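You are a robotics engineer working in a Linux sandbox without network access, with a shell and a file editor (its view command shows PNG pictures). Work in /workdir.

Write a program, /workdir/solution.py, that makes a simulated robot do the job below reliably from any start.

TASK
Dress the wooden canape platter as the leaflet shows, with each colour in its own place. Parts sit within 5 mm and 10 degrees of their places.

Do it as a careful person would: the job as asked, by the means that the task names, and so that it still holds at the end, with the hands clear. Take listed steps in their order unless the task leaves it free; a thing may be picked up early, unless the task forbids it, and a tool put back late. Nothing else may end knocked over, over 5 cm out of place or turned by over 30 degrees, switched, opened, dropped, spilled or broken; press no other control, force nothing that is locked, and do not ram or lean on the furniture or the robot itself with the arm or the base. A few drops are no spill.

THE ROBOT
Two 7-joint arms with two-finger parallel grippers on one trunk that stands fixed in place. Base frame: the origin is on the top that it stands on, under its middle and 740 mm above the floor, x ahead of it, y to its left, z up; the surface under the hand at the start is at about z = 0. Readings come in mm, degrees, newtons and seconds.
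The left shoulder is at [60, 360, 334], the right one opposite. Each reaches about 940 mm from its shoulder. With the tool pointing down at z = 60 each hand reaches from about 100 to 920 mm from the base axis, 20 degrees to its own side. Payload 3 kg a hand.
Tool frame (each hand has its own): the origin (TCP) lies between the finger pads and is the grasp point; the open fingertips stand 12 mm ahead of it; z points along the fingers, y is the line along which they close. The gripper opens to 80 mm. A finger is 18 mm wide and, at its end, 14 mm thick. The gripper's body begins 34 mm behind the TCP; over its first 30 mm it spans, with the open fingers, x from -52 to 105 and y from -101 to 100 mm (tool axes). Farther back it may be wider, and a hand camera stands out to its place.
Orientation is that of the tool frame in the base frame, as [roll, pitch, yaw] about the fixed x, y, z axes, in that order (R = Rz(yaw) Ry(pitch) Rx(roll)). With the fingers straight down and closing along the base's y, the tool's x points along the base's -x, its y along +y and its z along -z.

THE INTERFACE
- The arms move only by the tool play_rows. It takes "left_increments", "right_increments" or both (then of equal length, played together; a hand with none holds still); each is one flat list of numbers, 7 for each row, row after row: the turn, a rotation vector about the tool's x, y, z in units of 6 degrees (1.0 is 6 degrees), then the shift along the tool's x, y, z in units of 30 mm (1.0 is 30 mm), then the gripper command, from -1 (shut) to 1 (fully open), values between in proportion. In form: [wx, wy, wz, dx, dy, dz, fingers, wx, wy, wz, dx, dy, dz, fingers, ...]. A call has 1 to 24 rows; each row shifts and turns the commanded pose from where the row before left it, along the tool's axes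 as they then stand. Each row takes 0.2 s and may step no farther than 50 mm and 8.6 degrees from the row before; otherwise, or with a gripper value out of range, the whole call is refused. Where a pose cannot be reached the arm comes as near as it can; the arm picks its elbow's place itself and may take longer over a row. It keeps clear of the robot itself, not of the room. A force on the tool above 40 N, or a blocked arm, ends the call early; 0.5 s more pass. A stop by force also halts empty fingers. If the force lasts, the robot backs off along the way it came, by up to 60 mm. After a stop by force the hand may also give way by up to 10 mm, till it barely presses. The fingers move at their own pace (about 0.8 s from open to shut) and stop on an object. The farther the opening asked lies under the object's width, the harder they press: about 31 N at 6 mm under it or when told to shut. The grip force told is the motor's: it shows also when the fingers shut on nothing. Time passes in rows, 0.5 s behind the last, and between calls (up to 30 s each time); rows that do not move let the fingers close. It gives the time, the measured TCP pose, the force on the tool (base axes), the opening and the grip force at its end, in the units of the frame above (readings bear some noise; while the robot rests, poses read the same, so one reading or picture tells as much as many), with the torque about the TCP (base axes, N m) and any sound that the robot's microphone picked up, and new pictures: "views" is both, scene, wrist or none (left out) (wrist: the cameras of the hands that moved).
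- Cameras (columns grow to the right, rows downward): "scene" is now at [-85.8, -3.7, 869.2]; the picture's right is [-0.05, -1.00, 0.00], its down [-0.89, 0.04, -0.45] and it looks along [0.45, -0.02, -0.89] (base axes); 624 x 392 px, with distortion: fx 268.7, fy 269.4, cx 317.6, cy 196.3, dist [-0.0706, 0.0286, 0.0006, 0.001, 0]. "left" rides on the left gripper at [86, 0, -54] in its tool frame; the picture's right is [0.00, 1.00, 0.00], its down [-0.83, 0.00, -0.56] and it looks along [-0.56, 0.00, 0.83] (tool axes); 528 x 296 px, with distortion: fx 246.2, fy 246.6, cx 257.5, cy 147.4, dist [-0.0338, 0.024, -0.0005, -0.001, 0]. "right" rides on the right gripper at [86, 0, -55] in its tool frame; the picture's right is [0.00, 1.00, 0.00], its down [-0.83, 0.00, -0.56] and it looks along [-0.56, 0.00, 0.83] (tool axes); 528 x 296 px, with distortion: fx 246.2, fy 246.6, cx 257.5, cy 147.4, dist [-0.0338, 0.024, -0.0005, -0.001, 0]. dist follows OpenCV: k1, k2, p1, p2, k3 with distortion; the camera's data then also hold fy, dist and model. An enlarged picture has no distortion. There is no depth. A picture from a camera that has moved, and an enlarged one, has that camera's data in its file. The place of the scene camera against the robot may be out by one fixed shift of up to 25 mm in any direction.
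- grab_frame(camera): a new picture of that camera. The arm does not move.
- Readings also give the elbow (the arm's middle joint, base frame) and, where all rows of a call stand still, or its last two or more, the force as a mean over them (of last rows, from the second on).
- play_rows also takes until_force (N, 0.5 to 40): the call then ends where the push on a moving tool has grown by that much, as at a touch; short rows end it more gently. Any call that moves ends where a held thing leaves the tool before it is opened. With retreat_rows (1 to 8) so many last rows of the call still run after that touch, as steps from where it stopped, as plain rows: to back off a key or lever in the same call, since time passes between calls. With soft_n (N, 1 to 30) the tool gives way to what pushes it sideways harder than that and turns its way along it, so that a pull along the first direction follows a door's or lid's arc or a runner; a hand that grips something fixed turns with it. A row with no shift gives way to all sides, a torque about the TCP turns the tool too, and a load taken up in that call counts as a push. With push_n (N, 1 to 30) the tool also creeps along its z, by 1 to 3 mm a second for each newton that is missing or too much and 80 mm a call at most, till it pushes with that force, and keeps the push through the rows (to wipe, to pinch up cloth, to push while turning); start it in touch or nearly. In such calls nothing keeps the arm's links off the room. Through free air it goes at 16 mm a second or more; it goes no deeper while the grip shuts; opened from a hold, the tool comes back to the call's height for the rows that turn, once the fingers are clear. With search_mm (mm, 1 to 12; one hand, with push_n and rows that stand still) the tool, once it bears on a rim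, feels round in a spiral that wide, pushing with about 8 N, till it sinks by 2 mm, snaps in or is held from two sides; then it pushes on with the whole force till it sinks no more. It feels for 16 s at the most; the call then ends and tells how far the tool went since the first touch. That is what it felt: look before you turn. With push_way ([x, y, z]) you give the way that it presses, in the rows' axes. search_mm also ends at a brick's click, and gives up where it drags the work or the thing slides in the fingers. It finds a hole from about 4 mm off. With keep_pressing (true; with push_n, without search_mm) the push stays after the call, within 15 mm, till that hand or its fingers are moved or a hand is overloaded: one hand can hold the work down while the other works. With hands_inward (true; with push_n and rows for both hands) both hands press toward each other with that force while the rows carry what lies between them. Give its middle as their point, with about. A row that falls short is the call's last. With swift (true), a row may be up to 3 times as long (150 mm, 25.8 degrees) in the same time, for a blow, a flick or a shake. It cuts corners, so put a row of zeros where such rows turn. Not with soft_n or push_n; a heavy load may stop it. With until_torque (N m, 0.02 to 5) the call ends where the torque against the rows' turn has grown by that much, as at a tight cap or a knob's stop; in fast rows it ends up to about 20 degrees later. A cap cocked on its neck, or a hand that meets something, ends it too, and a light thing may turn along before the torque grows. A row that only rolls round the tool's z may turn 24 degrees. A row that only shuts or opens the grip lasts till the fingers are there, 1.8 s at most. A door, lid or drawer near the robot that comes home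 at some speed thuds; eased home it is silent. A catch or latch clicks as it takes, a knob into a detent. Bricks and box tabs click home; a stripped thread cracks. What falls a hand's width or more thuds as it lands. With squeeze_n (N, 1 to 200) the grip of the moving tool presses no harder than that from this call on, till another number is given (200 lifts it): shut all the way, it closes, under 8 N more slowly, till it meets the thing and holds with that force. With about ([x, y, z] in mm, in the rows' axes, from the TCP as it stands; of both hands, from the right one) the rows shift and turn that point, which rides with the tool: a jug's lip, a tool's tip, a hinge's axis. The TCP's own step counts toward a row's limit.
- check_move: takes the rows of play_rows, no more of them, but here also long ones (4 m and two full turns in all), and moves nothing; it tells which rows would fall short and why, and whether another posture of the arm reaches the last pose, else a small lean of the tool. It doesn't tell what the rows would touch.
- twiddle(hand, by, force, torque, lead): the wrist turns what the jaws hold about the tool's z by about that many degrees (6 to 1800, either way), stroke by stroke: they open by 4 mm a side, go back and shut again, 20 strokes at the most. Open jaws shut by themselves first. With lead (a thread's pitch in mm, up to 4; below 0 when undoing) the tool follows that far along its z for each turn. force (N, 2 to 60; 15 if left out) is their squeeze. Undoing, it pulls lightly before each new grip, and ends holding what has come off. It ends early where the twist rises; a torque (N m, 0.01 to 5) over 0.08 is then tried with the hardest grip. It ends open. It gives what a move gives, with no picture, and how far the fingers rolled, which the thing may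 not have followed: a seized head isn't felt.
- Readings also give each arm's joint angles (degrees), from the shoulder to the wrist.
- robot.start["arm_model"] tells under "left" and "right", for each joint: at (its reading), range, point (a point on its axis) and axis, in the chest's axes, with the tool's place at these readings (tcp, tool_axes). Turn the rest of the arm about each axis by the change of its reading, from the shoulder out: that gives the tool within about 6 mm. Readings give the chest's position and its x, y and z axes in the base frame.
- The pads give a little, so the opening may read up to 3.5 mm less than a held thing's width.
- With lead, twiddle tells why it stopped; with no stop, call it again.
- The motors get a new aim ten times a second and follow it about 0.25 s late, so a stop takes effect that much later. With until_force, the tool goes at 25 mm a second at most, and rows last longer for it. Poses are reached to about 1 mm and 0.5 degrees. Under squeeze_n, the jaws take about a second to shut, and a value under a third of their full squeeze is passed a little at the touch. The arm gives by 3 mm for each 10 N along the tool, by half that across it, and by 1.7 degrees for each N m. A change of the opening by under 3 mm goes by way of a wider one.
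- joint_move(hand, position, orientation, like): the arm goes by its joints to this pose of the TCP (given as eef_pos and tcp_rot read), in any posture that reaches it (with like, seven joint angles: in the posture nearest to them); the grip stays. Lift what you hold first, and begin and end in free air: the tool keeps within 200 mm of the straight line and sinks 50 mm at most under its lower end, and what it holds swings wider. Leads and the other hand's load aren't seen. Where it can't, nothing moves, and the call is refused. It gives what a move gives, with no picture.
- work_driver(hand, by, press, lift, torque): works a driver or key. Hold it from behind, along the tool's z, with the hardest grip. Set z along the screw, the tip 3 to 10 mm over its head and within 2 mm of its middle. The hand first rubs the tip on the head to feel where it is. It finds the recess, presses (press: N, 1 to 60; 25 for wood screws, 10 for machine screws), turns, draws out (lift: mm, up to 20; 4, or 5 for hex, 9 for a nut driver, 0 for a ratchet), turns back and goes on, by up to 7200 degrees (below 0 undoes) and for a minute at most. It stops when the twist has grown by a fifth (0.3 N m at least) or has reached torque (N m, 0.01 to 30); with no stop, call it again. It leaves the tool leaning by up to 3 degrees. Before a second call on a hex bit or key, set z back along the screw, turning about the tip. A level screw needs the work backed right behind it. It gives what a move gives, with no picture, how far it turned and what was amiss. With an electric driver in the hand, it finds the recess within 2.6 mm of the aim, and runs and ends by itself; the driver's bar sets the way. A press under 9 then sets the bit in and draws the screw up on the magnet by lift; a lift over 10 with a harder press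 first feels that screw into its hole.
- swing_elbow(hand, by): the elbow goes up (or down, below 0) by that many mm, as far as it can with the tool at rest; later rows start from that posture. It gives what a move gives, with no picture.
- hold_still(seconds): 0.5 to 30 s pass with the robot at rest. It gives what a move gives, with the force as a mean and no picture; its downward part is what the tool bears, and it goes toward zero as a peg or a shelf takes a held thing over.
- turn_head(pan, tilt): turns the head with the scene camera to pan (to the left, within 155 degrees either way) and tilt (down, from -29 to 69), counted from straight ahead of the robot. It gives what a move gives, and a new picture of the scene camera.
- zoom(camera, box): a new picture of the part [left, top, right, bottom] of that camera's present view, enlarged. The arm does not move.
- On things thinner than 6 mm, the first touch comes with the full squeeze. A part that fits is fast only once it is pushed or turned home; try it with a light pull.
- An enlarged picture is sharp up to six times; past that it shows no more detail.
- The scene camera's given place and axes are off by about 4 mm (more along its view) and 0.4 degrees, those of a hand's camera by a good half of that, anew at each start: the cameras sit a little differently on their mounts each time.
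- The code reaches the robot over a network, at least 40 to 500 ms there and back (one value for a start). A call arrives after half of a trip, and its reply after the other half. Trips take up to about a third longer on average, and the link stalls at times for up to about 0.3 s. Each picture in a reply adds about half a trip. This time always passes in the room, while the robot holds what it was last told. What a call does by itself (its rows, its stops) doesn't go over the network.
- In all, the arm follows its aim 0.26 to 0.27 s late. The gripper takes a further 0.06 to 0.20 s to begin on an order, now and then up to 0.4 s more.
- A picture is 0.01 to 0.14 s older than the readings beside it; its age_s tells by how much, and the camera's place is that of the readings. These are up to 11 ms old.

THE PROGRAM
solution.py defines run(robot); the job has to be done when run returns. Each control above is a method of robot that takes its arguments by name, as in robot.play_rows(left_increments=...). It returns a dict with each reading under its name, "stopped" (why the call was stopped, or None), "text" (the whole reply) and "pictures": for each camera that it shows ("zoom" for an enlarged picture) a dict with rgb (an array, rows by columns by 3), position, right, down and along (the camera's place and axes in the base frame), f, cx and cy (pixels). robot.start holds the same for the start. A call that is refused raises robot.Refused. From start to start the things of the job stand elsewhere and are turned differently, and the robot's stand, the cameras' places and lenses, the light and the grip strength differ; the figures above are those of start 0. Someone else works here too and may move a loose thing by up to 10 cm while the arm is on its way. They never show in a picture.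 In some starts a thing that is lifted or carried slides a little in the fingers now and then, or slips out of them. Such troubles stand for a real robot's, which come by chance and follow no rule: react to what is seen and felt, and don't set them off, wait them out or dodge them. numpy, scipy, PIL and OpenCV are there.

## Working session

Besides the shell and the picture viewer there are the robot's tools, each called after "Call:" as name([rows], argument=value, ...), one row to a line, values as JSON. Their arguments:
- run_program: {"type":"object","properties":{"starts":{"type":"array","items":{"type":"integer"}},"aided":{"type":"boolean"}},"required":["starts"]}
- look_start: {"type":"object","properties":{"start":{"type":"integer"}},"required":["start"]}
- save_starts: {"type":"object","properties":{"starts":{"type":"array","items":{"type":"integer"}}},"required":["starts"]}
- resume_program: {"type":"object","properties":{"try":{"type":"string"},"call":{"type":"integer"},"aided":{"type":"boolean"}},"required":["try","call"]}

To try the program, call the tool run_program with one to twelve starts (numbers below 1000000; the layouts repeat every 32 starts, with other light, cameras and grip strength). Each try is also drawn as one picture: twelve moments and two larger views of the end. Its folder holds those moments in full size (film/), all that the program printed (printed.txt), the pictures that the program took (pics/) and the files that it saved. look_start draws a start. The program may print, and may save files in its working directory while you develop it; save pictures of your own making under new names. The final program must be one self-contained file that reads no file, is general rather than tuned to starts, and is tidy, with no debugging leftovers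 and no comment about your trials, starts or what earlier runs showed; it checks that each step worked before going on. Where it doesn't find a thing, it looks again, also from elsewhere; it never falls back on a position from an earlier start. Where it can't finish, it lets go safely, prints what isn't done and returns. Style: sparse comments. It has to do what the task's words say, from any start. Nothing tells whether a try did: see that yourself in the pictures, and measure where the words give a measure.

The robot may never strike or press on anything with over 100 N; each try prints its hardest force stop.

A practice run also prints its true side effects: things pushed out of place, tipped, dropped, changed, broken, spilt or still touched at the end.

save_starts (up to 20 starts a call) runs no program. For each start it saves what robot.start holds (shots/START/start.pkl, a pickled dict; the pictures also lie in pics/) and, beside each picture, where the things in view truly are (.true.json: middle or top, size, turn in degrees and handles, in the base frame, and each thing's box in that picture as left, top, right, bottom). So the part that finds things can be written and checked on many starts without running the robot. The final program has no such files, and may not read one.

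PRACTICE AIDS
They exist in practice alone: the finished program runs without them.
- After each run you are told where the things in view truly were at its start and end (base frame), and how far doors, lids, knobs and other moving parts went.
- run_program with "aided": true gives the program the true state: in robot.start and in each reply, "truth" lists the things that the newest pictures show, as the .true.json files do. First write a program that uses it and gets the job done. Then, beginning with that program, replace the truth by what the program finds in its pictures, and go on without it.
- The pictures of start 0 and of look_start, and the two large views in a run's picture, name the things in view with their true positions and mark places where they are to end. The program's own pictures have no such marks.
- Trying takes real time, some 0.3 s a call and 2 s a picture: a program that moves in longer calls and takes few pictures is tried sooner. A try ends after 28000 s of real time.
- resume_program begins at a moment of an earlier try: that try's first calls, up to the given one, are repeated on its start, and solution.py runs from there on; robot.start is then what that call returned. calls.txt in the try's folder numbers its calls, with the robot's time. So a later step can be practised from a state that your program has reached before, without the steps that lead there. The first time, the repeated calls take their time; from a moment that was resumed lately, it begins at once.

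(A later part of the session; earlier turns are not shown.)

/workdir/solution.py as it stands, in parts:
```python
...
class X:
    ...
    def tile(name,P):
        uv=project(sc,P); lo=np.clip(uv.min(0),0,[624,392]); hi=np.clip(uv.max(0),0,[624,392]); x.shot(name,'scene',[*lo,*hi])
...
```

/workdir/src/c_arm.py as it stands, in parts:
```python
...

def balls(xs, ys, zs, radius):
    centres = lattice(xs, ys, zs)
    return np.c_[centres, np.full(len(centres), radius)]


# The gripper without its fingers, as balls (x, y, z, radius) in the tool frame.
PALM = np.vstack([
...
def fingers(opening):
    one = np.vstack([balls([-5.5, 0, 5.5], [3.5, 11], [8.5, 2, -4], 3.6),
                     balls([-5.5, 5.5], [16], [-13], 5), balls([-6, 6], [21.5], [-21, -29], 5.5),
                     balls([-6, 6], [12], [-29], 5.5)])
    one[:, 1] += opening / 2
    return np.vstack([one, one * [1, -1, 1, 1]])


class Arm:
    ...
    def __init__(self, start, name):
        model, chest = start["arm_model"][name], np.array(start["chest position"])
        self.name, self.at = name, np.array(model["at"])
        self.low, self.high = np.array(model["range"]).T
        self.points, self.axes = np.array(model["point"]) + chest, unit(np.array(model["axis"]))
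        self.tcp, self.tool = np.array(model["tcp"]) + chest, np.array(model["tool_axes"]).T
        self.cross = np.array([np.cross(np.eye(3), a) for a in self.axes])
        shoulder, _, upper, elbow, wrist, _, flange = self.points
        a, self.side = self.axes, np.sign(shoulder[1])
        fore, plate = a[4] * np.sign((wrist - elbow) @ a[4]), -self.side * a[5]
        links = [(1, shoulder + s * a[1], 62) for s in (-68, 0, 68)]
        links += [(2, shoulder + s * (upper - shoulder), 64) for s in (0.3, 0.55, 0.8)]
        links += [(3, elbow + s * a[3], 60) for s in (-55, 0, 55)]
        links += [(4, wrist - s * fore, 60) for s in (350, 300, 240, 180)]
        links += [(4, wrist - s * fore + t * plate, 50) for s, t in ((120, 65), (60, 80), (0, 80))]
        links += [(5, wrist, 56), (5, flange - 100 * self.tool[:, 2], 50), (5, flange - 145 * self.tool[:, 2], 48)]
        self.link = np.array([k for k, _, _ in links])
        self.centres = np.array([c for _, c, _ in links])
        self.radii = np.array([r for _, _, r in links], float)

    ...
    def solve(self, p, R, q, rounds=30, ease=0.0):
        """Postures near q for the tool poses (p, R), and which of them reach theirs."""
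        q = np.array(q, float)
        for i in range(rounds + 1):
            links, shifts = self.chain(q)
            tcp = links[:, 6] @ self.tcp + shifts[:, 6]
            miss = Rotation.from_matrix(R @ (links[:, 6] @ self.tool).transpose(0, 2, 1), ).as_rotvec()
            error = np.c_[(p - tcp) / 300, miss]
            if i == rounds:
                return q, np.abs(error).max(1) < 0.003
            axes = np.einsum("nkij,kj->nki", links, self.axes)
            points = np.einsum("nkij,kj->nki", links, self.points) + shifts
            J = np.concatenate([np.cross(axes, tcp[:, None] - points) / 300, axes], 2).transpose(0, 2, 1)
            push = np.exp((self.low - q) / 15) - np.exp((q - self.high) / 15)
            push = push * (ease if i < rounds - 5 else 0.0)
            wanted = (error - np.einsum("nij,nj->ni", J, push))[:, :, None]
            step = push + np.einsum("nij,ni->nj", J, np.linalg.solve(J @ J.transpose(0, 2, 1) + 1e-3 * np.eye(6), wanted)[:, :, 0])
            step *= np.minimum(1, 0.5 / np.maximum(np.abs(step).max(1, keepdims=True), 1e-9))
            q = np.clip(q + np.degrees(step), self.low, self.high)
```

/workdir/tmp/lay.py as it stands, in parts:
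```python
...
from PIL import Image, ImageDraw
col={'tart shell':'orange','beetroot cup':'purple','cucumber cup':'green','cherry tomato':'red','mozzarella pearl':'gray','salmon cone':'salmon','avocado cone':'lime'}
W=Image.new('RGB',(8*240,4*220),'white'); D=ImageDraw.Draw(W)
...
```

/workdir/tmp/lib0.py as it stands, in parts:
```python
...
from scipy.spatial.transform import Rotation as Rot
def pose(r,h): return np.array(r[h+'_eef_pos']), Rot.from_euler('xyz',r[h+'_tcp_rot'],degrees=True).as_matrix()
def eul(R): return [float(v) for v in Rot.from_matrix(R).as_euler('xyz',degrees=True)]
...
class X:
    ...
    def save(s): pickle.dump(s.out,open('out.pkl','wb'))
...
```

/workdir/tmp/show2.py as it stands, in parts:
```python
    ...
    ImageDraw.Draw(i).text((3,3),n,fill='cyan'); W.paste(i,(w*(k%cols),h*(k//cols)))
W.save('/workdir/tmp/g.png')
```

```bash
cd /workdir; cat > src/a_head.py <<'E'
"""Dress the canape platter as its leaflet shows. Units: mm, degrees, newtons; base frame."""
from dataclasses import dataclass, field, replace

import cv2
import numpy as np
from scipy import ndimage
from scipy.optimize import least_squares
from scipy.sparse.csgraph import dijkstra
from scipy.spatial.transform import Rotation

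UP = np.array([0.0, 0.0, 1.0])
DOWN = np.diag([-1.0, 1.0, -1.0])
FAR = 1e4


def turn(axis, degrees):
    return Rotation.from_euler(axis, degrees, degrees=True).as_matrix()


def length(v):
    return np.sqrt((v * v).sum(-1))


def unit(v):
    return v / np.maximum(length(v), 1e-9)[..., None]


def heading(degrees):
    return np.array([np.cos(np.radians(degrees)), np.sin(np.radians(degrees)), 0.0])


def angle(a, b):
    return np.degrees(np.arccos(np.clip(a @ b, -1, 1)))


def swing(a, b):
    """The shortest turn that takes the direction a to b."""
    return Rotation.from_rotvec(unit(np.cross(a, b)) * angle(a, b), degrees=True).as_matrix()


def ring(count):
    return np.array([heading(360 * k / count) for k in range(count)])


def lattice(*axes):
    return np.stack(np.meshgrid(*axes, indexing="ij"), -1).reshape(-1, len(axes)).astype(float)


def balls(xs, ys, zs, radius):
    centres = lattice(xs, ys, zs)
    return np.c_[centres, np.full(len(centres), radius)]


def ramp(value, low, high):
    return np.clip((value - low) / (high - low), 0, 1)


def outside(excess):
    """Signed distance to a box, from the excess over each of its pairs of faces."""
    return length(np.maximum(excess, 0)) + np.minimum(excess.max(-1), 0)
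E
cat > src/b_things.py <<'E'


# ---------------------------------------------------------------- the things

SHAPE = {"tart": "tart", "beetroot": "cup", "cucumber": "cup", "mozzarella": "ball", "tomato": "ball",
         "salmon": "cone", "avocado": "cone"}

# Rows of (height, radius) from foot to top.
PROFILE = {
    "tart": np.array([(0, 19.5), (16, 24.5)]),
    "cup": np.array([(0, 14.5), (22, 14.5)]),
    "ball": np.array([(10.5 - 11.5 * np.cos(a), 11.5 * np.sin(a)) for a in np.linspace(0.42, 3.0, 8)]),
    "cone": np.array([(0, 3.0), (71, 15.8), (80, 13), (90, 3)]),
}

# The platter's own frame: x along it, y toward its ridge.
COLUMNS = (-108, -36, 36, 108)
RECESS, HOLE, DECK, RIDGE = -30, 44, 20, 48


def on_platter(platter, local):
    return np.asarray(local, float) @ turn("z", platter[2]).T + [platter[0], platter[1], 0]


@dataclass(eq=False)
class Part:
    kind: str
    foot: np.ndarray
    axis: np.ndarray = field(default_factory=UP.copy)
    score: float = 0.0
    fails: int = 0

    @property
    def shape(self):
        return SHAPE[self.kind]

    @property
    def profile(self):
        return PROFILE[self.shape]

    @property
    def middle(self):
        return self.foot + self.axis * self.profile[-1, 0] / 2

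    def moved(self, R, shift):
        return replace(self, foot=R @ self.foot + shift, axis=R @ self.axis)

    def distance(self, points):
        heights, radii = self.profile.T
        along = (points - self.foot) @ self.axis
        across = length(points - self.foot - along[..., None] * self.axis)
        ends = np.maximum(heights[0] - along, along - heights[-1])
        return outside(np.stack([across - np.interp(along, heights, radii), ends], -1))

    def balls(self):
        if self.shape == "tart":
            local = np.c_[17 * ring(8) + [0, 0, 8], np.full(8, 8)]
        elif self.shape == "cone":
            local = np.array([(0, 0, h, 3 + 0.18 * h) for h in (3, 12, 23, 37, 54, 73)])
        else:
            local = np.array([(0, 0, 11, self.profile[:, 1].max())])
        return np.c_[local[:, :3] @ swing(UP, self.axis).T + self.foot, local[:, 3]]


class Block:
    """The space between pairs of faces; the columns of axes are their normals."""

    def __init__(self, low, high, origin=(0, 0, 0), axes=np.eye(3)):
        self.low, self.high, self.origin, self.axes = np.array(low), np.array(high), np.array(origin), axes

    def distance(self, points):
        local = (points - self.origin) @ self.axes
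        return outside(np.maximum(self.low - local, local - self.high))


class Column:
    def __init__(self, x, y, radius, top):
        self.at, self.radius, self.top = np.array([x, y]), radius, top

    def distance(self, points):
        return outside(np.stack([length(points[..., :2] - self.at) - self.radius, points[..., 2] - self.top], -1))


LEAFLET_HALF, LEAFLET_SLOPE = 213, np.array([np.sin(np.radians(25)), 0, np.cos(np.radians(25))])


def leaflet_block(leaflet):
    """A leaflet with its supports; leaflet is (x, y, yaw) of the middle of its foot."""
    faces = np.stack([np.cross([0, 1, 0], LEAFLET_SLOPE), [0, 1, 0], UP], 1)
    return Block([0, -LEAFLET_HALF, -FAR], [FAR, LEAFLET_HALF, 282], [*leaflet[:2], 0], turn("z", leaflet[2]) @ faces)


def platter_blocks(platter):
    place = [*platter[:2], 0], turn("z", platter[2])
    return [Block([-150, -70, -FAR], [150, 70, DECK], *place), Block([-140, 26, -FAR], [140, 62, RIDGE], *place)]
E
python - <<'E'
import re
s=open('/workdir/src/c_arm.py').read()
s=s.replace('''def balls(xs, ys, zs, radius):
    centres = lattice(xs, ys, zs)
    return np.c_[centres, np.full(len(centres), radius)]


''','')
s=s.replace("transpose(0, 2, 1), )","transpose(0, 2, 1))")
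open('/workdir/src/c_arm.py','w').write(s)
E
cat > src/d_view.py <<'E'


# ---------------------------------------------------------------- pictures

def tints(rgb):
    """Red less green, green less blue, and brightness; shade changes the first two little."""
    r, g, b = np.moveaxis(rgb.astype(np.float32), -1, 0)
    return np.stack([r - g, g - b, (r + g + b) / 3], -1)


def table_tint(rgb, guess=None):
    colours = cv2.blur(tints(rgb), (3, 3)).reshape(-1, 3)
    a, b, light = colours.T
    usable = (light > 65) & (light < 190)
    if guess is None:
        warm = usable & (a > 5) & (b > 0.8 * a) & (a + b > np.percentile((a + b)[usable], 55))
        guess = np.median(colours[warm], 0)
    near = usable & (np.hypot(a - guess[0], b - guess[1]) < 8)
    return np.median(colours[near], 0) if near.mean() > 0.05 else guess


def likeness(kind, colour):
    """How well each colour, taken relative to the table's, fits a kind of thing: 0 to 1."""
    a, b, light = np.moveaxis(colour, -1, 0)
    if kind == "table":
        return ramp(np.hypot(a, b + 0.4 * np.maximum(65 - light, 0)), 12, 8) * ramp(light, 35, 50)
    if kind == "tart":
        return ramp(a + b + 0.3 * np.maximum(70 - light, 0), 12, 24) * ramp(b - 0.6 * a, -6, 2) * ramp(a, -10, -2)
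    if kind == "avocado":
        return ramp(b, 22, 32) * ramp(a, -10, -22)
    if kind == "salmon":
        return ramp(a - b, 22, 32) * ramp(b, -32, -24) * ramp(a / (light + 30), 0.55, 0.45) * ramp(light, 60, 75)
    if kind == "cucumber":
        return ramp(b - a, 16, 26) * ramp(b, 36, 28) * ramp(a, -14, -22)
    if kind == "beetroot":
        return ramp(a - b, 38, 48) * ramp(b, -28, -36) * ramp(a, 0, 8)
    if kind == "tomato":
        return ramp(a / (light + 30), 0.3, 0.45) * ramp(b, -38, -30) * ramp(b, 16, 6)
    return ramp(a + b, -10, -18) * ramp(np.abs(a - b), 22, 14) * ramp(light, 70, 110)


def read(image, pixels):
    """Values between pixel centres; zero outside the picture."""
    flat = pixels.reshape(-1, 2).astype(np.float32)
    rows = np.resize(flat, (len(flat) // 1024 + 1, 1024, 2))
    values = cv2.remap(image, rows, None, cv2.INTER_LINEAR).reshape(-1, *image.shape[2:])
    return values[:len(flat)].reshape(*pixels.shape[:-1], *image.shape[2:])


class View:
    """A hand camera's picture. tool and mount are (position, axes): of the tool, and of the camera on it."""

    def __init__(self, picture, tool, opening, mount, tint):
        self.focal = np.array([picture["f"], picture.get("fy", picture["f"])])
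        self.middle = np.array([picture["cx"], picture["cy"]])
        self.lens = picture.get("dist", np.zeros(5))
        self.tool, self.opening = tool, opening
        self.position, self.axes = tool[0] + tool[1] @ mount[0], tool[1] @ mount[1]
        self.tint = table_tint(picture["rgb"], tint)
        self.colour = cv2.GaussianBlur(tints(picture["rgb"]), (0, 0), 0.6)
        self.colour[..., :2] -= self.tint[:2]
        self.open = np.ones(self.colour.shape[:2], np.float32)
        for finger in np.split(fingers(opening), 2):
            self.hide(np.c_[finger[:, :3] @ tool[1].T + tool[0], finger[:, 3]])

    def project(self, points):
        local = (points - self.position) @ self.axes
        depth = np.maximum(local[..., 2], 1e-3)
        x, y = np.clip(local[..., 0] / depth, -3, 3), np.clip(local[..., 1] / depth, -3, 3)
        k1, k2, p1, p2, k3 = self.lens
        r = x * x + y * y
        grow = 1 + r * (k1 + r * (k2 + r * k3))
        bent = [x * grow + 2 * p1 * x * y + p2 * (r + 2 * x * x), y * grow + p1 * (r + 2 * y * y) + 2 * p2 * x * y]
        return np.stack(bent, -1) * self.focal + self.middle

    def hide(self, solid):
        """Mark what lies behind the hull of these balls as out of sight."""
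        rims = solid[:, None, :3] + (ring(8) @ self.axes.T) * (solid[:, 3, None, None] + 1.5)
        cv2.fillConvexPoly(self.open, cv2.convexHull(self.project(rims.reshape(-1, 3)).round().astype(np.int32)), 0)

    def at(self, image, points):
        return read(image, self.project(points))

    def sees(self, points):
        return self.at(self.open, points) > 0.99

    def like(self, kind):
        if kind == "dark":
            wood = likeness("table", self.colour)
            return (ramp(self.colour[..., 2] / self.tint[2], 0.72, 0.58) * (1 - wood)).astype(np.float32)
        return likeness(kind, self.colour).astype(np.float32)


def find_edges(view, points, tangents, inward, span, kind):
    """Search across a model's outline for the picture's edge: its pixel, normal and strength.

    inward holds points on the side of the edge that has the colour of kind, or is the darker one.
    """
    pixels = view.project(points)
    normals = unit(view.project(points + 0.5 * tangents) - pixels)[:, ::-1] * [1, -1]
    normals *= np.sign(((pixels - view.project(inward)) * normals).sum(1))[:, None]
    steps = np.arange(-span - 2, span + 2.01, 0.5)
    lines = pixels[:, None] + steps[:, None] * normals[:, None]
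    colour = read(view.colour, lines)
    slope = ndimage.gaussian_filter1d(colour, 1.2, axis=1, order=1) * 2
    if kind == "dark":
        strength = 60 * slope[..., 2] / (colour[..., 2] + 20)
    else:
        like, pale = likeness(kind, colour), kind == "mozzarella"
        inner, outer = np.roll(like, 3, 1), np.roll(like, -4, 1)
        strength = length(slope * [1, 1, 0.8 if pale else 0.15]) * inner * (1 - (0.5 if pale else 0.9) * outer)
    strength *= read(view.open, lines) > 0.99
    peak = (strength * (1 - 0.4 * (steps / (span + 2)) ** 2))[:, 4:-4].argmax(1) + 4
    before, best, after = (strength[np.arange(len(peak)), peak + k] for k in (-1, 0, 1))
    shift = np.clip(0.5 * (before - after) / np.minimum(before + after - 2 * best, -1e-6), -1, 1)
    return pixels + (steps[peak] + 0.5 * shift)[:, None] * normals, normals, best


def fit_outline(views, outline, start, slack, spans):
    """Fit a model to edges. Gives its numbers and, for each view, the share of its outline that was met.

    outline(numbers, view) lists pieces (points, tangents, inward points, kind), with zero tangents
    where the outline is not to be seen. slack is how far each number is expected to stray from start;
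    spans are the widths of the search, in pixels.
    """
    start, slack = np.array(start, float), np.array(slack, float)
    numbers = np.zeros(len(start))

    def pieces(x):
        return [(k, *piece) for k, view in enumerate(views) for piece in outline(start + x * slack, view)]

    def misses(x):
        model = np.concatenate([views[k].project(points) for k, points, *_ in pieces(x)])
        return ((model - pixels) * normals).sum(1) * good

    def costs(x):
        miss, soft = misses(x), 0.3 + 0.12 * span
        return np.r_[np.sign(miss) * soft * np.sqrt(np.log1p((miss / soft) ** 2)), x]

    for span in spans:
        found = [(*find_edges(views[k], points, tangents, inward, span, kind), tangents.any(1),
                  views[k].sees(points), np.full(len(points), k))
                 for k, points, tangents, inward, kind in pieces(numbers)]
        pixels, normals, strength, facing, seen, owner = (np.concatenate(column) for column in zip(*found))
        good = facing & seen & (strength > 2.5)
        numbers = least_squares(costs, numbers, max_nfev=8, xtol=1e-3, ftol=1e-3).x
    met, in_sight, whole = (np.bincount(owner, mask) for mask in (good & (np.abs(misses(numbers)) < 1.3), facing & seen, facing))
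    return start + numbers * slack, met / np.maximum(in_sight, 0.3 * whole + 1)
E
cat > src/e_find.py <<'E'


# ---------------------------------------------------------------- finding the room and the platter

def pad_outline(shift, view):
    """The seams between the black pads and the white fingers, as seen by a camera that is out by shift."""
    seams = [np.linspace((8.75, s * (view.opening / 2 + 9.4), -3.5), (8.75, s * (view.opening / 2 + 9.4), 7.5), 10)
             for s in (-1, 1)]
    seams += [np.linspace((-6, s * (view.opening / 2 + 7.7), -6), (6, s * (view.opening / 2 + 7.7), -6), 10)
              for s in (-1, 1)]
    points, tangents = np.vstack(seams), np.repeat([(0, 0, 1), (1, 0, 0)], 20, 0)
    p, R = view.tool
    return [((points - shift) @ R.T + p, tangents @ R.T, (points * [1, 0.98, 1] - shift) @ R.T + p, "dark")]


def camera_mount(picture, tool, opening):
    """The camera's place on the tool: as stated, then corrected by where it sees the fingers."""
    axes = np.stack([picture[k] for k in ("right", "down", "along")], 1)
    position, axes = (picture["position"] - tool[0]) @ tool[1], tool[1].T @ axes
    view = View(picture, tool, opening, (position, axes), None)
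    view.open[:] = 1
    shift, (share,) = fit_outline([view], pad_outline, np.zeros(3), [5, 5, 5], [14, 8, 3, 2])
    return position + shift * (share > 0.7), axes


class Grid:
    """Cells of the table top."""

    def __init__(self, low, high, step):
        self.low, self.step = np.array(low[:2], float), step
        xs, ys = (np.arange(low[k], high[k], step) for k in (0, 1))
        self.points = lattice(xs, ys, [0]).reshape(len(xs), len(ys), 3)

    def look_up(self, values, points):
        return read(values, ((points[..., :2] - self.low) / self.step)[..., ::-1])

    def response(self, values, inside, around):
        """Mean of values at the offsets inside a shape and at those around it, for the shape at each cell."""
        reach = int(np.abs(np.vstack([inside, around])[:, :2]).max() / self.step) + 1
        means = []
        for offsets in (inside, around):
            kernel = np.zeros((2 * reach + 1,) * 2, np.float32)
            np.add.at(kernel, tuple((offsets[:, :2] / self.step).round().astype(int).T + reach), 1 / len(offsets))
            means.append(cv2.filter2D(values, -1, kernel, borderType=cv2.BORDER_CONSTANT))
        return means


def find_walls(views):
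    """x of the wall behind the table and y of the wall to its right."""
    grid = Grid((100, -1500), (1100, 1000), 4)
    wood = np.max([v.at(v.like("table") * v.open, grid.points) for v in views], 0) > 0.5
    labels = ndimage.label(ndimage.binary_opening(wood, iterations=2))[0]
    wood = (np.bincount(labels.ravel())[labels] > 1500) & (labels > 0)
    return grid.points[wood.sum(1) > 20][-1, 0, 0], grid.points[:, wood.sum(0) > 30][0, 0, 1]


def leaflet_outline(leaflet, view):
    across = np.linspace(-195, 195, 16)[:, None] * [0, 1, 0]
    rising = np.linspace(10, 130, 8)[:, None] * LEAFLET_SLOPE
    points = np.vstack([across, rising + [0, LEAFLET_HALF, 0], rising - [0, LEAFLET_HALF, 0]])
    outward = np.repeat([(-1, 0, 0), (0, 1, 0), (0, -1, 0)], [16, 8, 8], 0)
    tangents = np.repeat([(0, 1, 0), LEAFLET_SLOPE], 16, 0)
    R, origin = turn("z", leaflet[2]), [leaflet[0], leaflet[1], 0]
    points, outward = points @ R.T + origin, outward @ R.T
    faces_away = ((view.position - points) * outward).sum(1) < 0
    faces_away[:16] = True
    return [(points, tangents @ R.T * faces_away[:, None], points + outward, "dark")]


def find_leaflets(views, back, right):
    """The two leaflets that stand before the back wall, from right to left."""
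    places = lattice(back - np.arange(160, 270, 6), right + np.arange(300, 1700, 6), [0])
    layers = [(v, v.like("table") * v.open, ramp(v.colour[..., 2] / v.tint[2], 0.9, 1.1) * (1 - v.like("table")) * v.open)
              for v in views]
    yaws, scores = np.arange(-9, 10, 3), []
    for yaw in yaws:
        (points, _, out, _), = leaflet_outline((0, 0, yaw), views[0])
        inner, outer = (places[:, None] + points + k * (out - points) for k in (-5, 7))
        met = np.max([v.at(paper.astype(np.float32), inner) * v.at(wood, outer) for v, wood, paper in layers], 0)
        scores.append(met.mean(1))
    scores, leaflets = np.array(scores), []
    for _ in range(2):
        j, k = np.unravel_index(scores.argmax(), scores.shape)
        leaflets.append(fit_outline(views, leaflet_outline, [*places[k, :2], yaws[j]], [10, 10, 3], [4, 2, 2])[0])
        scores[:, np.abs(places[:, 1] - places[k, 1]) < 2.2 * LEAFLET_HALF] = 0
    return sorted(leaflets, key=lambda leaflet: leaflet[1])


def platter_outline(platter, view):
    """The ridge's holes and those upper edges that stand out against the table."""
    R = turn("z", platter[2])
    eye = (view.position - [platter[0], platter[1], 0]) @ R
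    points = [[x, HOLE, RIDGE] + 8.3 * ring(10) for x in COLUMNS]
    outward, shown = [ring(10)] * 4, [np.ones(10)] * 4
    ridge_hides_back = (eye[1] - 62) * (RIDGE - DECK) < -8 * (eye[2] - RIDGE)
    edges = [((-135, -70, DECK), (135, -70, DECK), 16, (0, -1, 0), True),
             ((-135, 70, DECK), (135, 70, DECK), 12, (0, 1, 0), not ridge_hides_back),
             ((-125, 62, RIDGE), (125, 62, RIDGE), 12, (0, 1, 0), ridge_hides_back)]
    edges += [((150 * s, -55, DECK), (150 * s, 10, DECK), 8, (s, 0, 0), True) for s in (-1, 1)]
    for first, last, count, normal, free in edges:
        points.append(np.linspace(first, last, count))
        outward.append(np.tile(normal, (count, 1)))
        shown.append(np.full(count, free and (eye - first) @ normal < 10))
    points, outward = on_platter(platter, np.vstack(points)), np.vstack(outward) @ R.T
    return [(points, np.cross(UP, outward) * np.concatenate(shown)[:, None], points - outward, "dark")]


def find_platter(views, low, high):
    """The platter's (x, y, yaw) within these bounds, and how well it fits."""
    grid = Grid(np.subtract(low[:2], 180), np.add(high[:2], 180), 4)
    dark = np.max([v.at(v.like("dark") * v.open, grid.points + [0, 0, 25]) for v in views], 0)
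    cells = lattice(np.arange(-168, 169, 4), np.arange(-88, 89, 4), [0])
    depth = Block([-150, -70, -FAR], [150, 70, FAR]).distance(cells)
    allowed = ((grid.points[..., :2] >= low[:2]) & (grid.points[..., :2] <= high[:2])).all(-1)
    guesses = []
    for yaw in range(0, 180, 4):
        inside, around = grid.response(dark, *(cells[mask] @ turn("z", yaw).T for mask in (depth < -2, depth > 6)))
        score = (inside - 0.5 * around) * allowed
        guesses.append((score.max(), *grid.points.reshape(-1, 3)[score.argmax(), :2], yaw))
    _, x, y, yaw = max(guesses)
    fits = [fit_outline(views, platter_outline, [x, y, yaw + flip], [10, 10, 3], [6, 3, 2]) for flip in (0, -180)]
    return max(((platter, shares.max()) for platter, shares in fits), key=lambda fit: fit[1])
E
cat > tmp/dev.py <<'E'
import glob, pickle, sys, time, json
for _f in sorted(glob.glob('/workdir/src/[a-y]_*.py')): exec(compile(open(_f).read(),_f,'exec'))
from PIL import Image
np.set_printoptions(precision=2,suppress=True,linewidth=200)
def toolof(r,h): return (np.array(r[h+'_eef_pos']),Rotation.from_euler('xyz',r[h+'_tcp_rot'],degrees=True).as_matrix())
def mkview(e,h,mount=None,tint=None):
    r=e['r']; tool=toolof(r,h)
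    if mount is None: mount=camera_mount(e['pic'],tool,r[h+'_opening'])
    v=View(e['pic'],tool,r[h+'_opening'],mount,tint); v.rgb=e['pic']['rgb']; v.mount=mount; return v
def sheet(ims,cols,name='/workdir/tmp/g.png'):
    h=max(i.shape[0] for i in ims); w=max(i.shape[1] for i in ims); W=np.zeros((h*((len(ims)+cols-1)//cols),w*cols,3),np.uint8)
    for k,i in enumerate(ims): W[h*(k//cols):h*(k//cols)+i.shape[0],w*(k%cols):w*(k%cols)+i.shape[1]]=i if i.ndim==3 else i[...,None]
    Image.fromarray(W).save(name)
def dots(im,v,pieces,sc=1,col=(0,255,255),off=(0,0)):
    for P,T,I,k in pieces:
        for p,t in zip(v.project(P),T):
            if t.any() and abs(p).max()<5000: cv2.circle(im,(int((p[0]+.5-off[0])*sc),int((p[1]+.5-off[1])*sc)),1,col,-1)
def text(im,s,at=(3,12),col=(0,255,255)): cv2.putText(im,str(s),(int(at[0]),int(at[1])),cv2.FONT_HERSHEY_SIMPLEX,0.4,col,1)
E
cat > tmp/t.py <<'E'
exec(open('/workdir/tmp/dev.py').read())
ims=[]
for s in (0,1,2,3,4,6,7,14):
    o=pickle.load(open(f'runs/009_start{s}/out.pkl','rb')); t=time.time()
    V=[mkview(o[h],h) for h in ('left','right')]
    back,right=find_walls(V); L=find_leaflets(V,back,right); t1=time.time()
    P,sh=find_platter(V,(150,right+250),(L[0][0]-60,right+950))
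    T=[t for t in o['scene']['truth'] if 'platter' in t['name']][0]
    print(s,back,right,L,P,sh,T['centre'],T['yaw'],t1-t,time.time()-t1)
    for v in V:
        im=v.rgb.copy(); dots(im,v,platter_outline(P,v)); 
        for l in L: dots(im,v,leaflet_outline(l,v),col=(255,0,0))
        ims.append(im)
sheet(ims,4)
E
python tmp/t.py
```

```text
0 788.0 -588.0 [array([574.57, -13.49,  -1.01]), array([582.47, 743.17,  -0.27])] [384.84 -32.41  88.82] 0.46875 [390.0, 0.0, 24.0] -90.0 1.6328179836273193 1.0663270950317383
1 792.0 -592.0 [array([570.34,  14.14,   0.01]), array([586.01, 747.75,  -0.17])] [387.74 -21.86  89.37] 0.484375 [390.0, 0.0, 24.0] -90.0 1.4483482837677002 1.1720991134643555
2 784.0 -684.0 [array([580.11, -98.37,   0.25]), array([578.63, 646.41,   0.04])] [ 382.49 -116.36   87.4 ] 0.515625 [390.0, -100.0, 24.0] -90.0 1.324498176574707 1.0960185527801514
3 792.0 -540.0 [array([563.16,  16.98,  -2.51]), array([582.99, 792.08,  -0.18])] [383.28  26.08  87.33] 0.5 [390.0, 50.0, 24.0] -90.0 1.4588024616241455 1.1852455139160156
4 796.0 -592.0 [array([587.78,  -2.51,  -0.1 ]), array([585.99, 748.14,  -0.17])] [350.4   17.4    2.32] 0.5555555555555556 [348.0, 28.0, 24.0] -176.0 1.4995501041412354 1.1449007987976074
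6 740.0 -944.0 [array([ 532.17, -352.93,    0.01]), array([533.19, 402.8 ,   0.01])] [ 354.78 -302.08   87.1 ] 0.43333333333333335 [354.0, -350.0, 24.0] -92.0 1.4795053005218506 1.048551082611084
7 792.0 -640.0 [array([586.58, -34.05,   0.54]), array([581.4 , 694.9 ,  -0.23])] [363.09 -94.27 -36.06] 0.4117647058823529 [368.0, -78.0, 24.0] 150.0 1.4703524112701416 1.0707895755767822
14 692.0 -1136.0 [array([ 481.86, -596.88,   -0.01]), array([481.02, 147.46,   0.4 ])] [ 288.95 -601.16  -89.98] 0.9605263157894737 [290.0, -600.0, 24.0] -90.0 1.4753797054290771 0.9325845241546631
```

View /workdir/tmp/g.png

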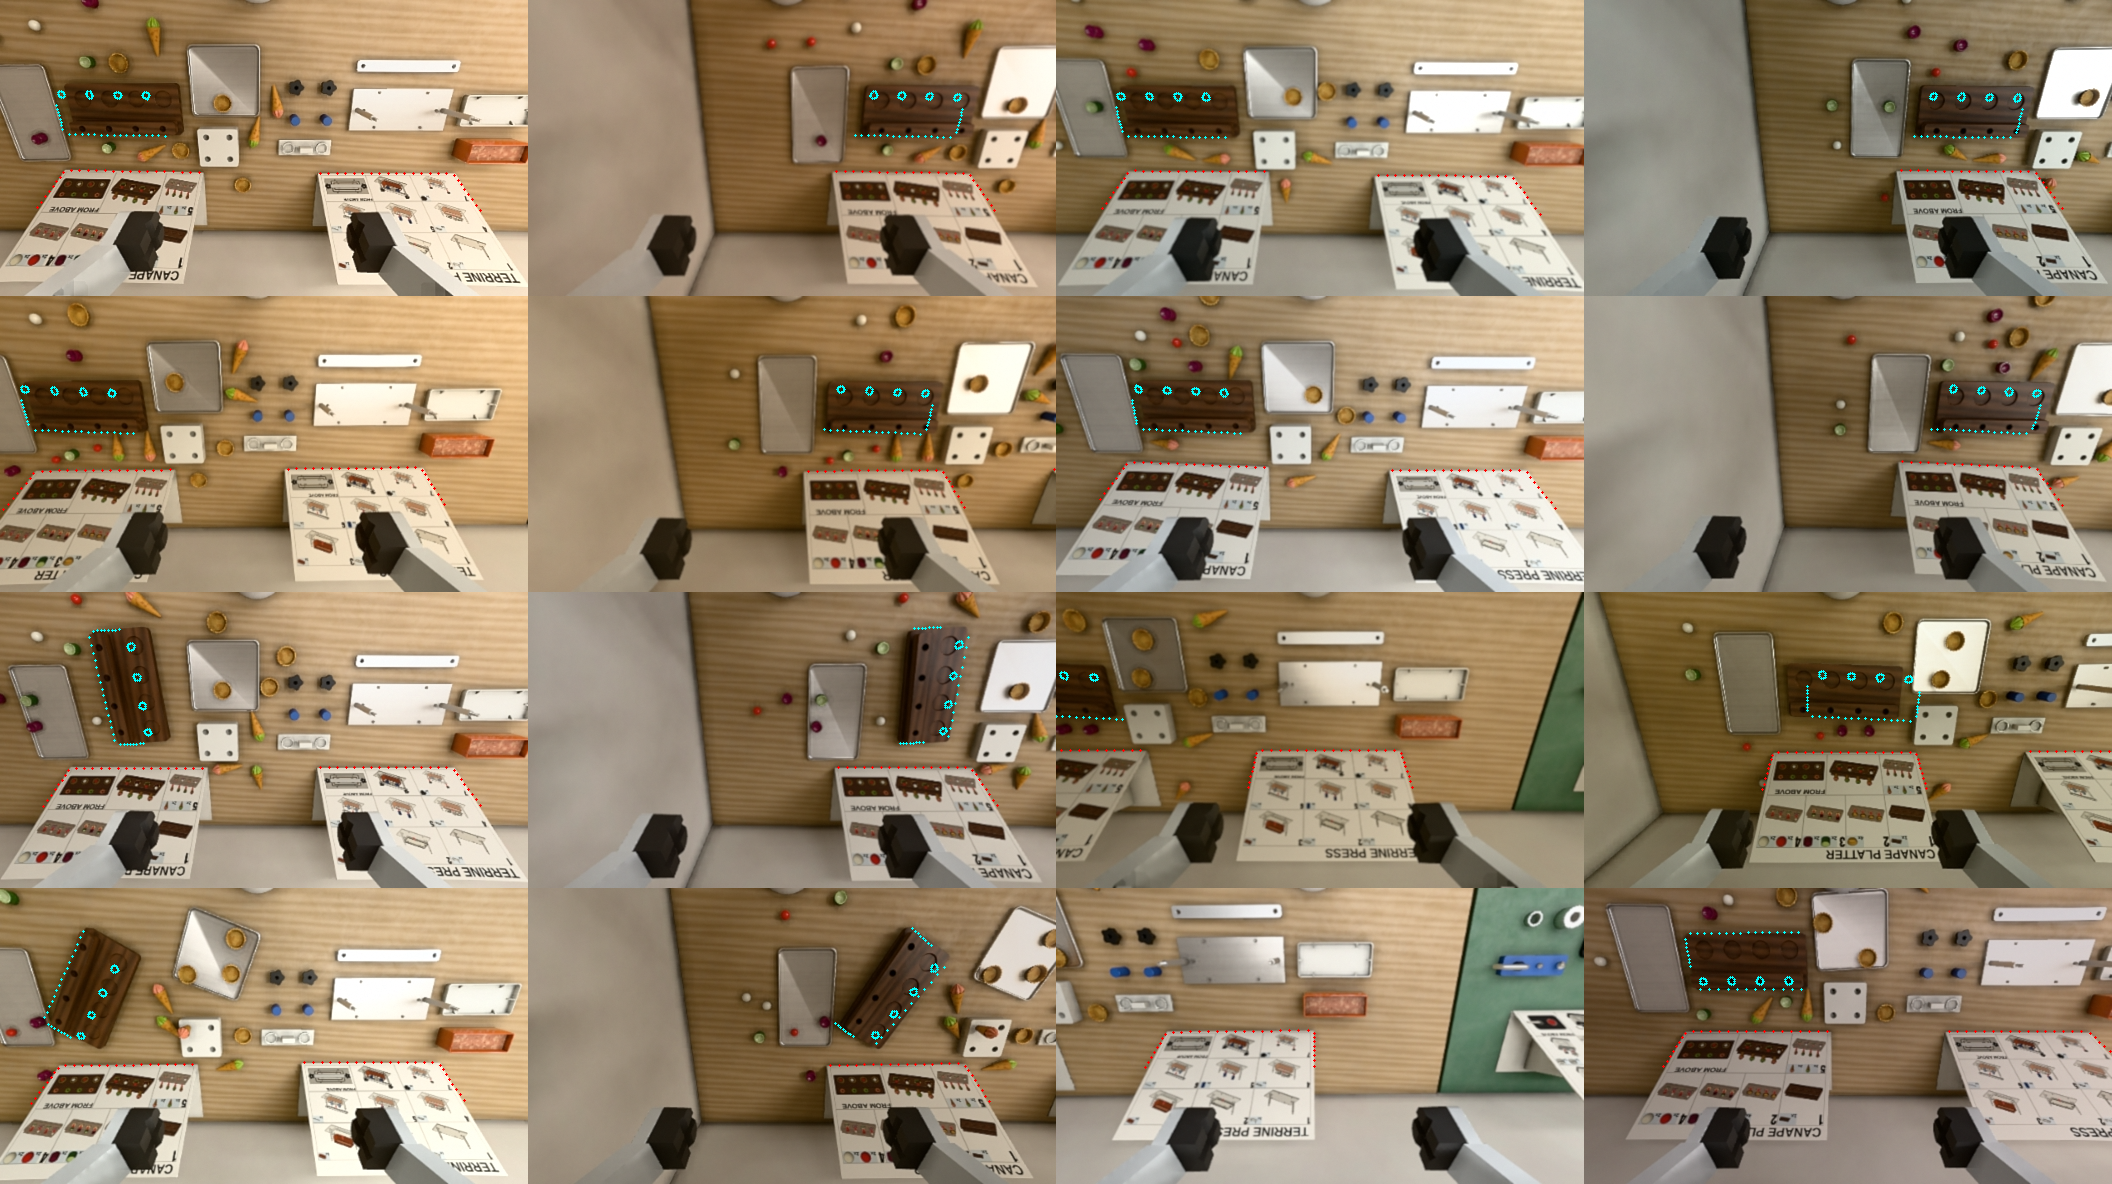

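```bash
cd /workdir; cat > tmp/t.py <<'E'
exec(open('/workdir/tmp/dev.py').read())
ims=[]
for s in (0,1,2,3,4,6,7,14):
    o=pickle.load(open(f'runs/009_start{s}/out.pkl','rb')); t=time.time()
    V=[mkview(o[h],h) for h in ('left','right')]
    T=[t for t in o['scene']['truth'] if 'platter' in t['name']][0]
    P=(*T['centre'][:2],T['yaw'])
    for v in V:
        pts=on_platter(P,lattice(np.arange(-140,140,10),np.arange(-60,20,10),[20])); c=v.at(v.colour,pts)[v.sees(pts)]
        if len(c): print(s,v.tint,np.percentile(c,[5,50,95],axis=0).T.ravel())
        ims.append((v.like('dark')*255).astype(np.uint8))
sheet(ims,4)
E
python tmp/t.py
```

```text
0 [ 34.56  43.22 132.96] [-10.08  -5.87   0.04 -19.13 -15.73 -11.02  29.12  37.85  50.97]
0 [34.78 40.44 94.81] [-10.93  -7.03  -1.91 -23.59 -20.15 -16.42  37.88  53.55  79.  ]
1 [ 24.33  38.   135.96] [ -3.69   0.89   5.78 -16.17 -12.79  -8.89  26.3   37.16  48.33]
1 [18.   33.33 92.89] [ -7.58  -3.07   2.44 -26.67 -21.87 -15.98  28.87  51.1   78.48]
2 [ 38.22  50.   150.52] [-14.41 -10.47  -4.58 -25.04 -20.73 -15.49  27.32  34.84  46.46]
2 [35.33 46.67 96.33] [-11.85  -7.57  -2.27 -24.55 -20.99 -16.86  33.64  44.59  66.01]
3 [ 23.78  33.   133.3 ] [ -3.19   1.09   5.94 -13.61 -10.57  -6.82  29.87  39.97  53.92]
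3 [22.22 32.44 97.78] [ -8.4   -4.74  -0.54 -23.45 -20.57 -16.7   41.09  65.3   92.27]
4 [ 30.22  38.56 137.44] [ -4.83  -0.58   4.11 -16.05 -12.33  -8.4   29.25  42.87  54.06]
4 [25.78 33.11 97.63] [-11.31  -4.66  -0.13 -26.62 -22.14 -16.7   41.87  65.36  86.05]
6 [ 30.    42.78 116.19] [-11.09  -6.99  -3.82 -24.63 -18.46 -14.86  19.01  27.15  32.43]
6 [24.33 44.78 89.33] [ -6.23  -2.     2.51 -21.74 -17.13 -13.02  25.98  36.25  49.41]
7 [ 28.89  42.   148.89] [ -3.8    0.86   5.66 -15.09 -10.96  -6.5   32.    44.59  55.82]
7 [27.   35.44 93.41] [-10.17  -4.36  -0.06 -24.   -17.84 -13.51  31.83  47.9   74.71]
14 [ 26.    27.22 101.07] [ -5.68  -1.6    2.63 -12.56  -9.4   -6.14  22.38  31.72  41.99]
```

View /workdir/tmp/g.png

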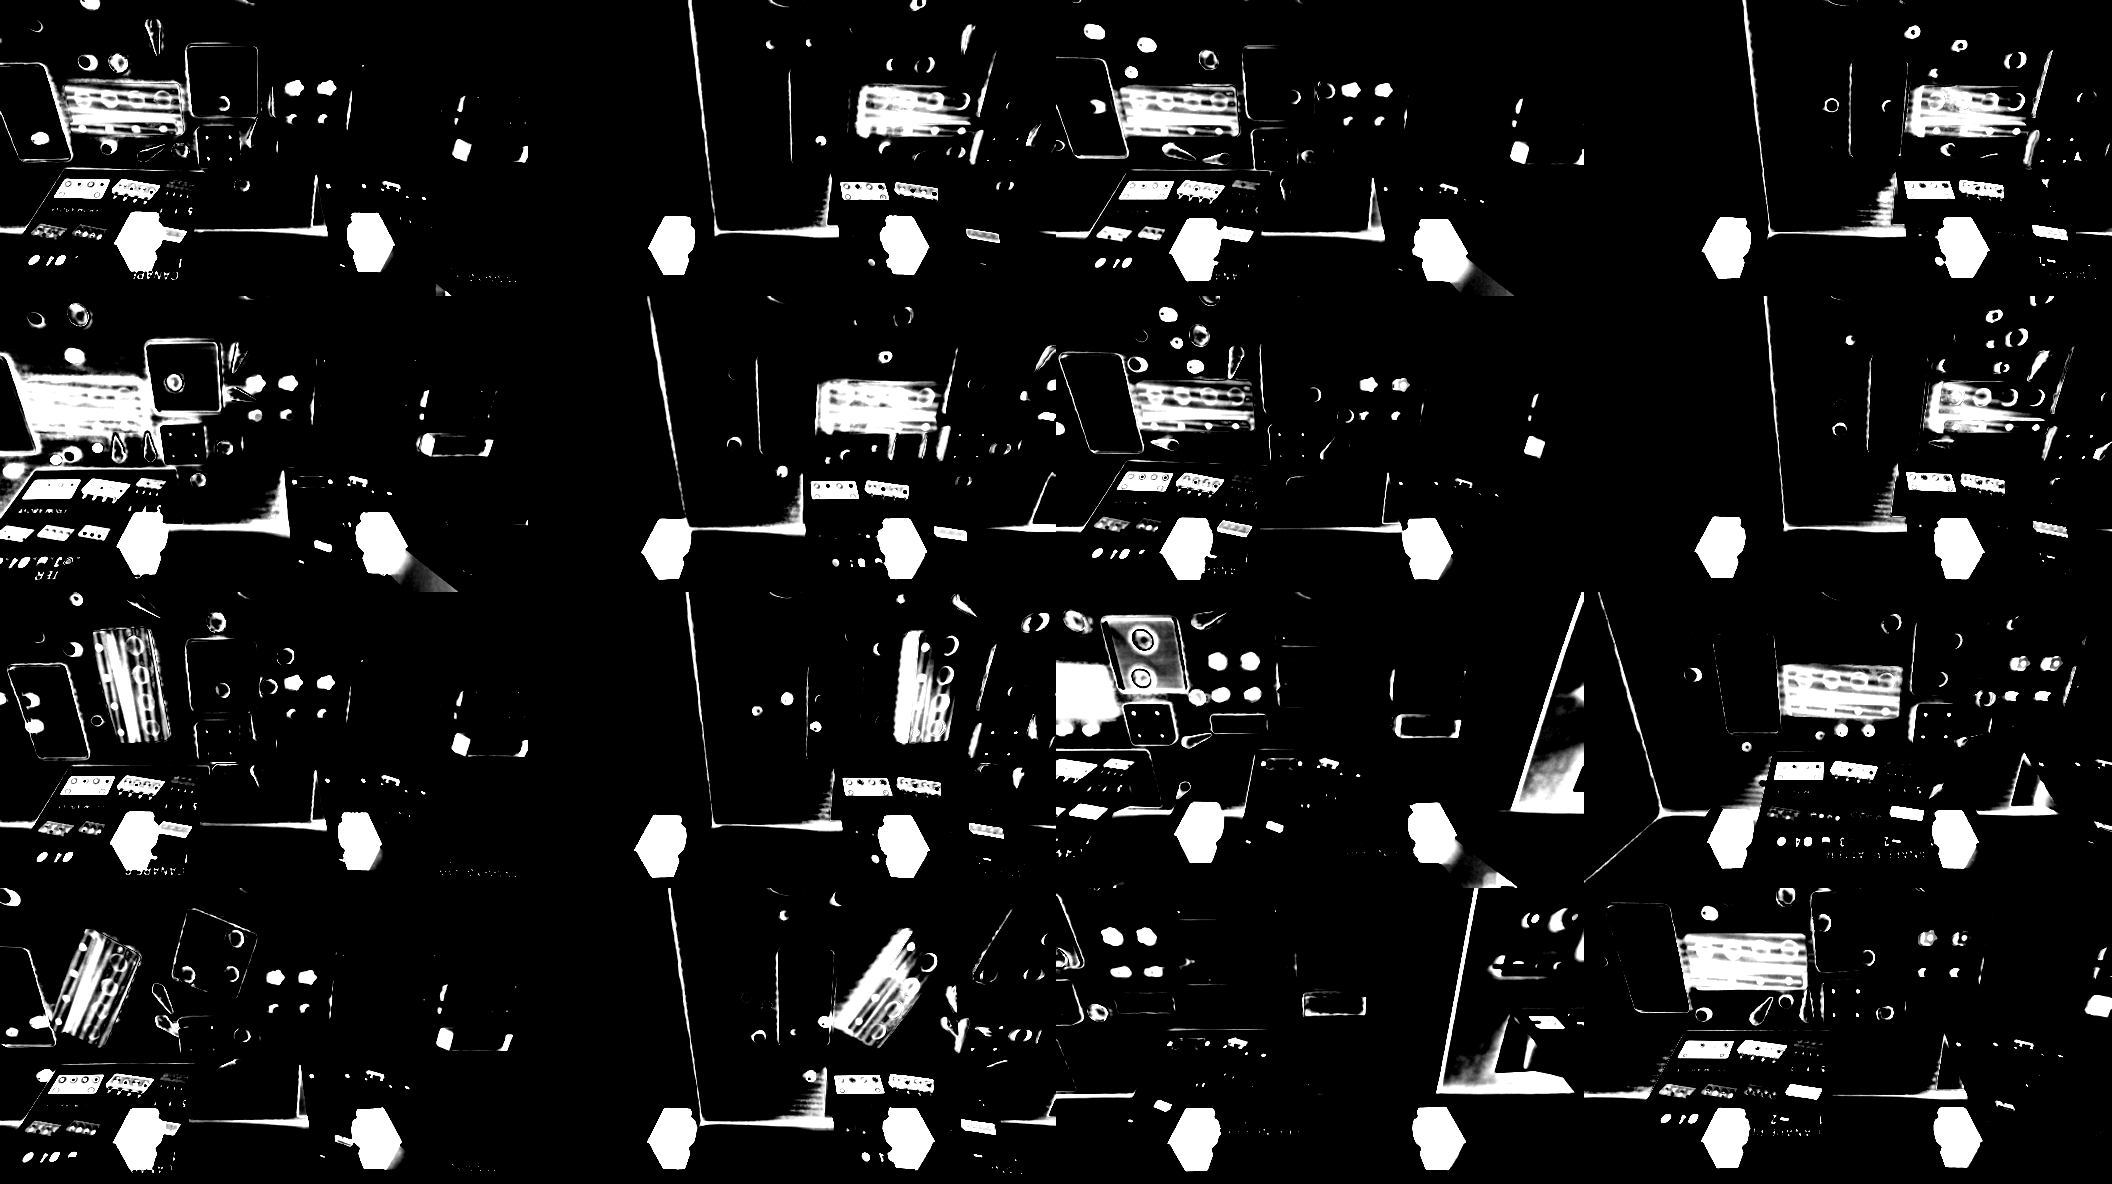

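```bash
cd /workdir; python - <<'E'
s=open('/workdir/src/e_find.py').read()
a=s.index('def find_leaflets'); b=s.index('def platter_outline')
s=s[:a]+'''def contrast(views, outline, yaw, places):
    """For each place, how well an outline that is dark inside shows there."""
    total = 0
    for view in views:
        (points, tangents, inward, _), = outline((*places.mean(0)[:2], yaw), view)
        points, inward = points[tangents.any(1)] - places.mean(0), (inward - points)[tangents.any(1)]
        light = np.where(view.open > 0, view.colour[..., 2] + 10, np.float32(-FAR))
        inner, outer = (view.at(light, places[:, None] + points + k * inward) for k in (5, -5))
        total = total + (ramp(outer / np.maximum(inner, 1), 1.05, 1.5) * (inner > 5)).sum(1)
    return total


def find_leaflets(views, back, right):
    """The two leaflets that stand before the back wall, from right to left."""
    places = lattice(back - np.arange(160, 270, 6), right + np.arange(300, 1700, 6), [0])
    layers = [(v, v.like("table") * v.open, v.like("paper") * v.open) for v in views]
    yaws, scores = np.arange(-9, 10, 3), []
    for yaw in yaws:
        (points, _, out, _), = leaflet_outline((0, 0, yaw), views[0])
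        inner, outer = (places[:, None] + points + k * (out - points) for k in (-5, 7))
        scores.append(np.max([v.at(paper, inner) * v.at(wood, outer) for v, wood, paper in layers], 0).mean(1))
    scores, leaflets = np.array(scores), []
    for _ in range(2):
        j, k = np.unravel_index(scores.argmax(), scores.shape)
        leaflets.append(fit_outline(views, leaflet_outline, [*places[k, :2], yaws[j]], [10, 10, 3], [4, 2, 2])[0])
        scores[:, np.abs(places[:, 1] - places[k, 1]) < 2.2 * LEAFLET_HALF] = 0
    return sorted(leaflets, key=lambda leaflet: leaflet[1])


'''+s[b:]
a=s.index('def find_platter')
s=s[:a]+'''def find_platter(views, low, high):
    """The platter's (x, y, yaw) within these bounds, and how well it fits."""
    grid = Grid(np.subtract(low, 180), np.add(high, 180), 4)
    dark, seen = np.sum([[v.at(layer, grid.points + 25 * UP) for layer in (v.like("dark") * v.open, v.open)] for v in views], 0)
    cells = lattice(np.arange(-168, 169, 4), np.arange(-88, 89, 4), [0])
    depth = Block([-150, -70, -FAR], [150, 70, FAR]).distance(cells)
    allowed = ((grid.points[..., :2] >= low) & (grid.points[..., :2] <= high)).all(-1)
    blobs = []
    for yaw in range(0, 180, 4):
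        shape = (cells[mask] @ turn("z", yaw).T for mask in (depth < -2, depth > 6))
        inside, around = grid.response(dark / np.maximum(seen, 1), *shape)
        score = (inside - 0.5 * around) * allowed
        blobs.append((score.max(), *grid.points.reshape(-1, 3)[score.argmax(), :2], yaw))
    _, x, y, rough = max(blobs)
    places = lattice(np.arange(-60, 61, 4), np.arange(-28, 29, 4), [0]) @ turn("z", rough).T + [x, y, 0]
    yaws = rough + lattice([-180, 0], np.arange(-10, 11, 2)).sum(1)
    scores = np.array([contrast(views, platter_outline, yaw, places) for yaw in yaws])
    j, k = np.unravel_index(scores.argmax(), scores.shape)
    platter, shares = fit_outline(views, platter_outline, [*places[k, :2], yaws[j]], [10, 10, 3], [5, 3, 2])
    return platter, shares.max()
'''
a=s.index('def contrast'); b=s.index('def find_leaflets')
c=s[a:b]; s=s[:a]+s[b:]
s=s.replace('def find_platter',c+'def find_platter')
open('/workdir/src/e_find.py','w').write(s)
s=open('/workdir/src/d_view.py').read()
s=s.replace('''        if kind == "dark":
            wood = likeness("table", self.colour)
            return (ramp(self.colour[..., 2] / self.tint[2], 0.72, 0.58) * (1 - wood)).astype(np.float32)
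        return likeness(kind, self.colour).astype(np.float32)''','''        light = self.colour[..., 2] / np.float32(self.tint[2])
        if kind == "dark":
            return ramp(light, 0.72, 0.55) * (1 - 0.5 * self.like("table"))
        if kind == "paper":
            return ramp(light, 0.9, 1.1) * (1 - self.like("table"))
        return likeness(kind, self.colour)''')
open('/workdir/src/d_view.py','w').write(s)
E
cat > tmp/t.py <<'E'
exec(open('/workdir/tmp/dev.py').read())
ims=[]
for s in (0,1,2,3,4,6,7,14):
    o=pickle.load(open(f'runs/009_start{s}/out.pkl','rb')); t=time.time()
    V=[mkview(o[h],h) for h in ('left','right')]
    back,right=find_walls(V); L=find_leaflets(V,back,right); t1=time.time()
    P,sh=find_platter(V,(150,right+250),(L[0][0]-60,right+950))
    T=[t for t in o['scene']['truth'] if 'platter' in t['name']][0]
    print(s,back,right,L,P,sh,T['centre'],T['yaw'],t1-t,time.time()-t1)
E
python tmp/t.py
```

```text
0 788.0 -588.0 [array([574.57, -13.49,  -1.01]), array([582.47, 743.17,  -0.27])] [385.39   0.09 -90.49] 1.0 [390.0, 0.0, 24.0] -90.0 1.657137155532837 1.46754789352417
1 792.0 -592.0 [array([570.34,  14.14,   0.01]), array([586.01, 747.75,  -0.17])] [388.42  -0.24 -90.33] 0.9333333333333333 [390.0, 0.0, 24.0] -90.0 1.4865517616271973 1.4467277526855469
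2 784.0 -684.0 [array([580.11, -98.37,   0.25]), array([578.63, 646.41,   0.04])] [385.18 -97.21 -90.16] 0.9666666666666667 [390.0, -100.0, 24.0] -90.0 1.5376439094543457 1.4433012008666992
3 792.0 -540.0 [array([563.16,  16.98,  -2.51]), array([582.99, 792.08,  -0.18])] [387.03  48.11 -90.48] 0.8666666666666667 [390.0, 50.0, 24.0] -90.0 1.4590325355529785 1.468740701675415
4 796.0 -592.0 [array([587.78,  -2.51,  -0.1 ]), array([585.99, 748.14,  -0.17])] [ 347.69   28.54 -176.42] 1.0 [348.0, 28.0, 24.0] -176.0 1.5204885005950928 1.4893221855163574
6 740.0 -944.0 [array([ 532.17, -352.93,    0.01]), array([533.19, 402.8 ,   0.01])] [ 352.29 -352.8   -91.49] 0.8823529411764706 [354.0, -350.0, 24.0] -92.0 1.589125633239746 1.4892919063568115
7 792.0 -640.0 [array([586.58, -34.05,   0.54]), array([581.4 , 694.9 ,  -0.23])] [365.14 -78.84 149.59] 0.9833333333333333 [368.0, -78.0, 24.0] 150.0 1.5017261505126953 1.4522252082824707
14 692.0 -1136.0 [array([ 481.86, -596.88,   -0.01]), array([481.02, 147.46,   0.4 ])] [ 288.96 -601.    -90.02] 0.9605263157894737 [290.0, -600.0, 24.0] -90.0 1.439265251159668 1.440323829650879
```

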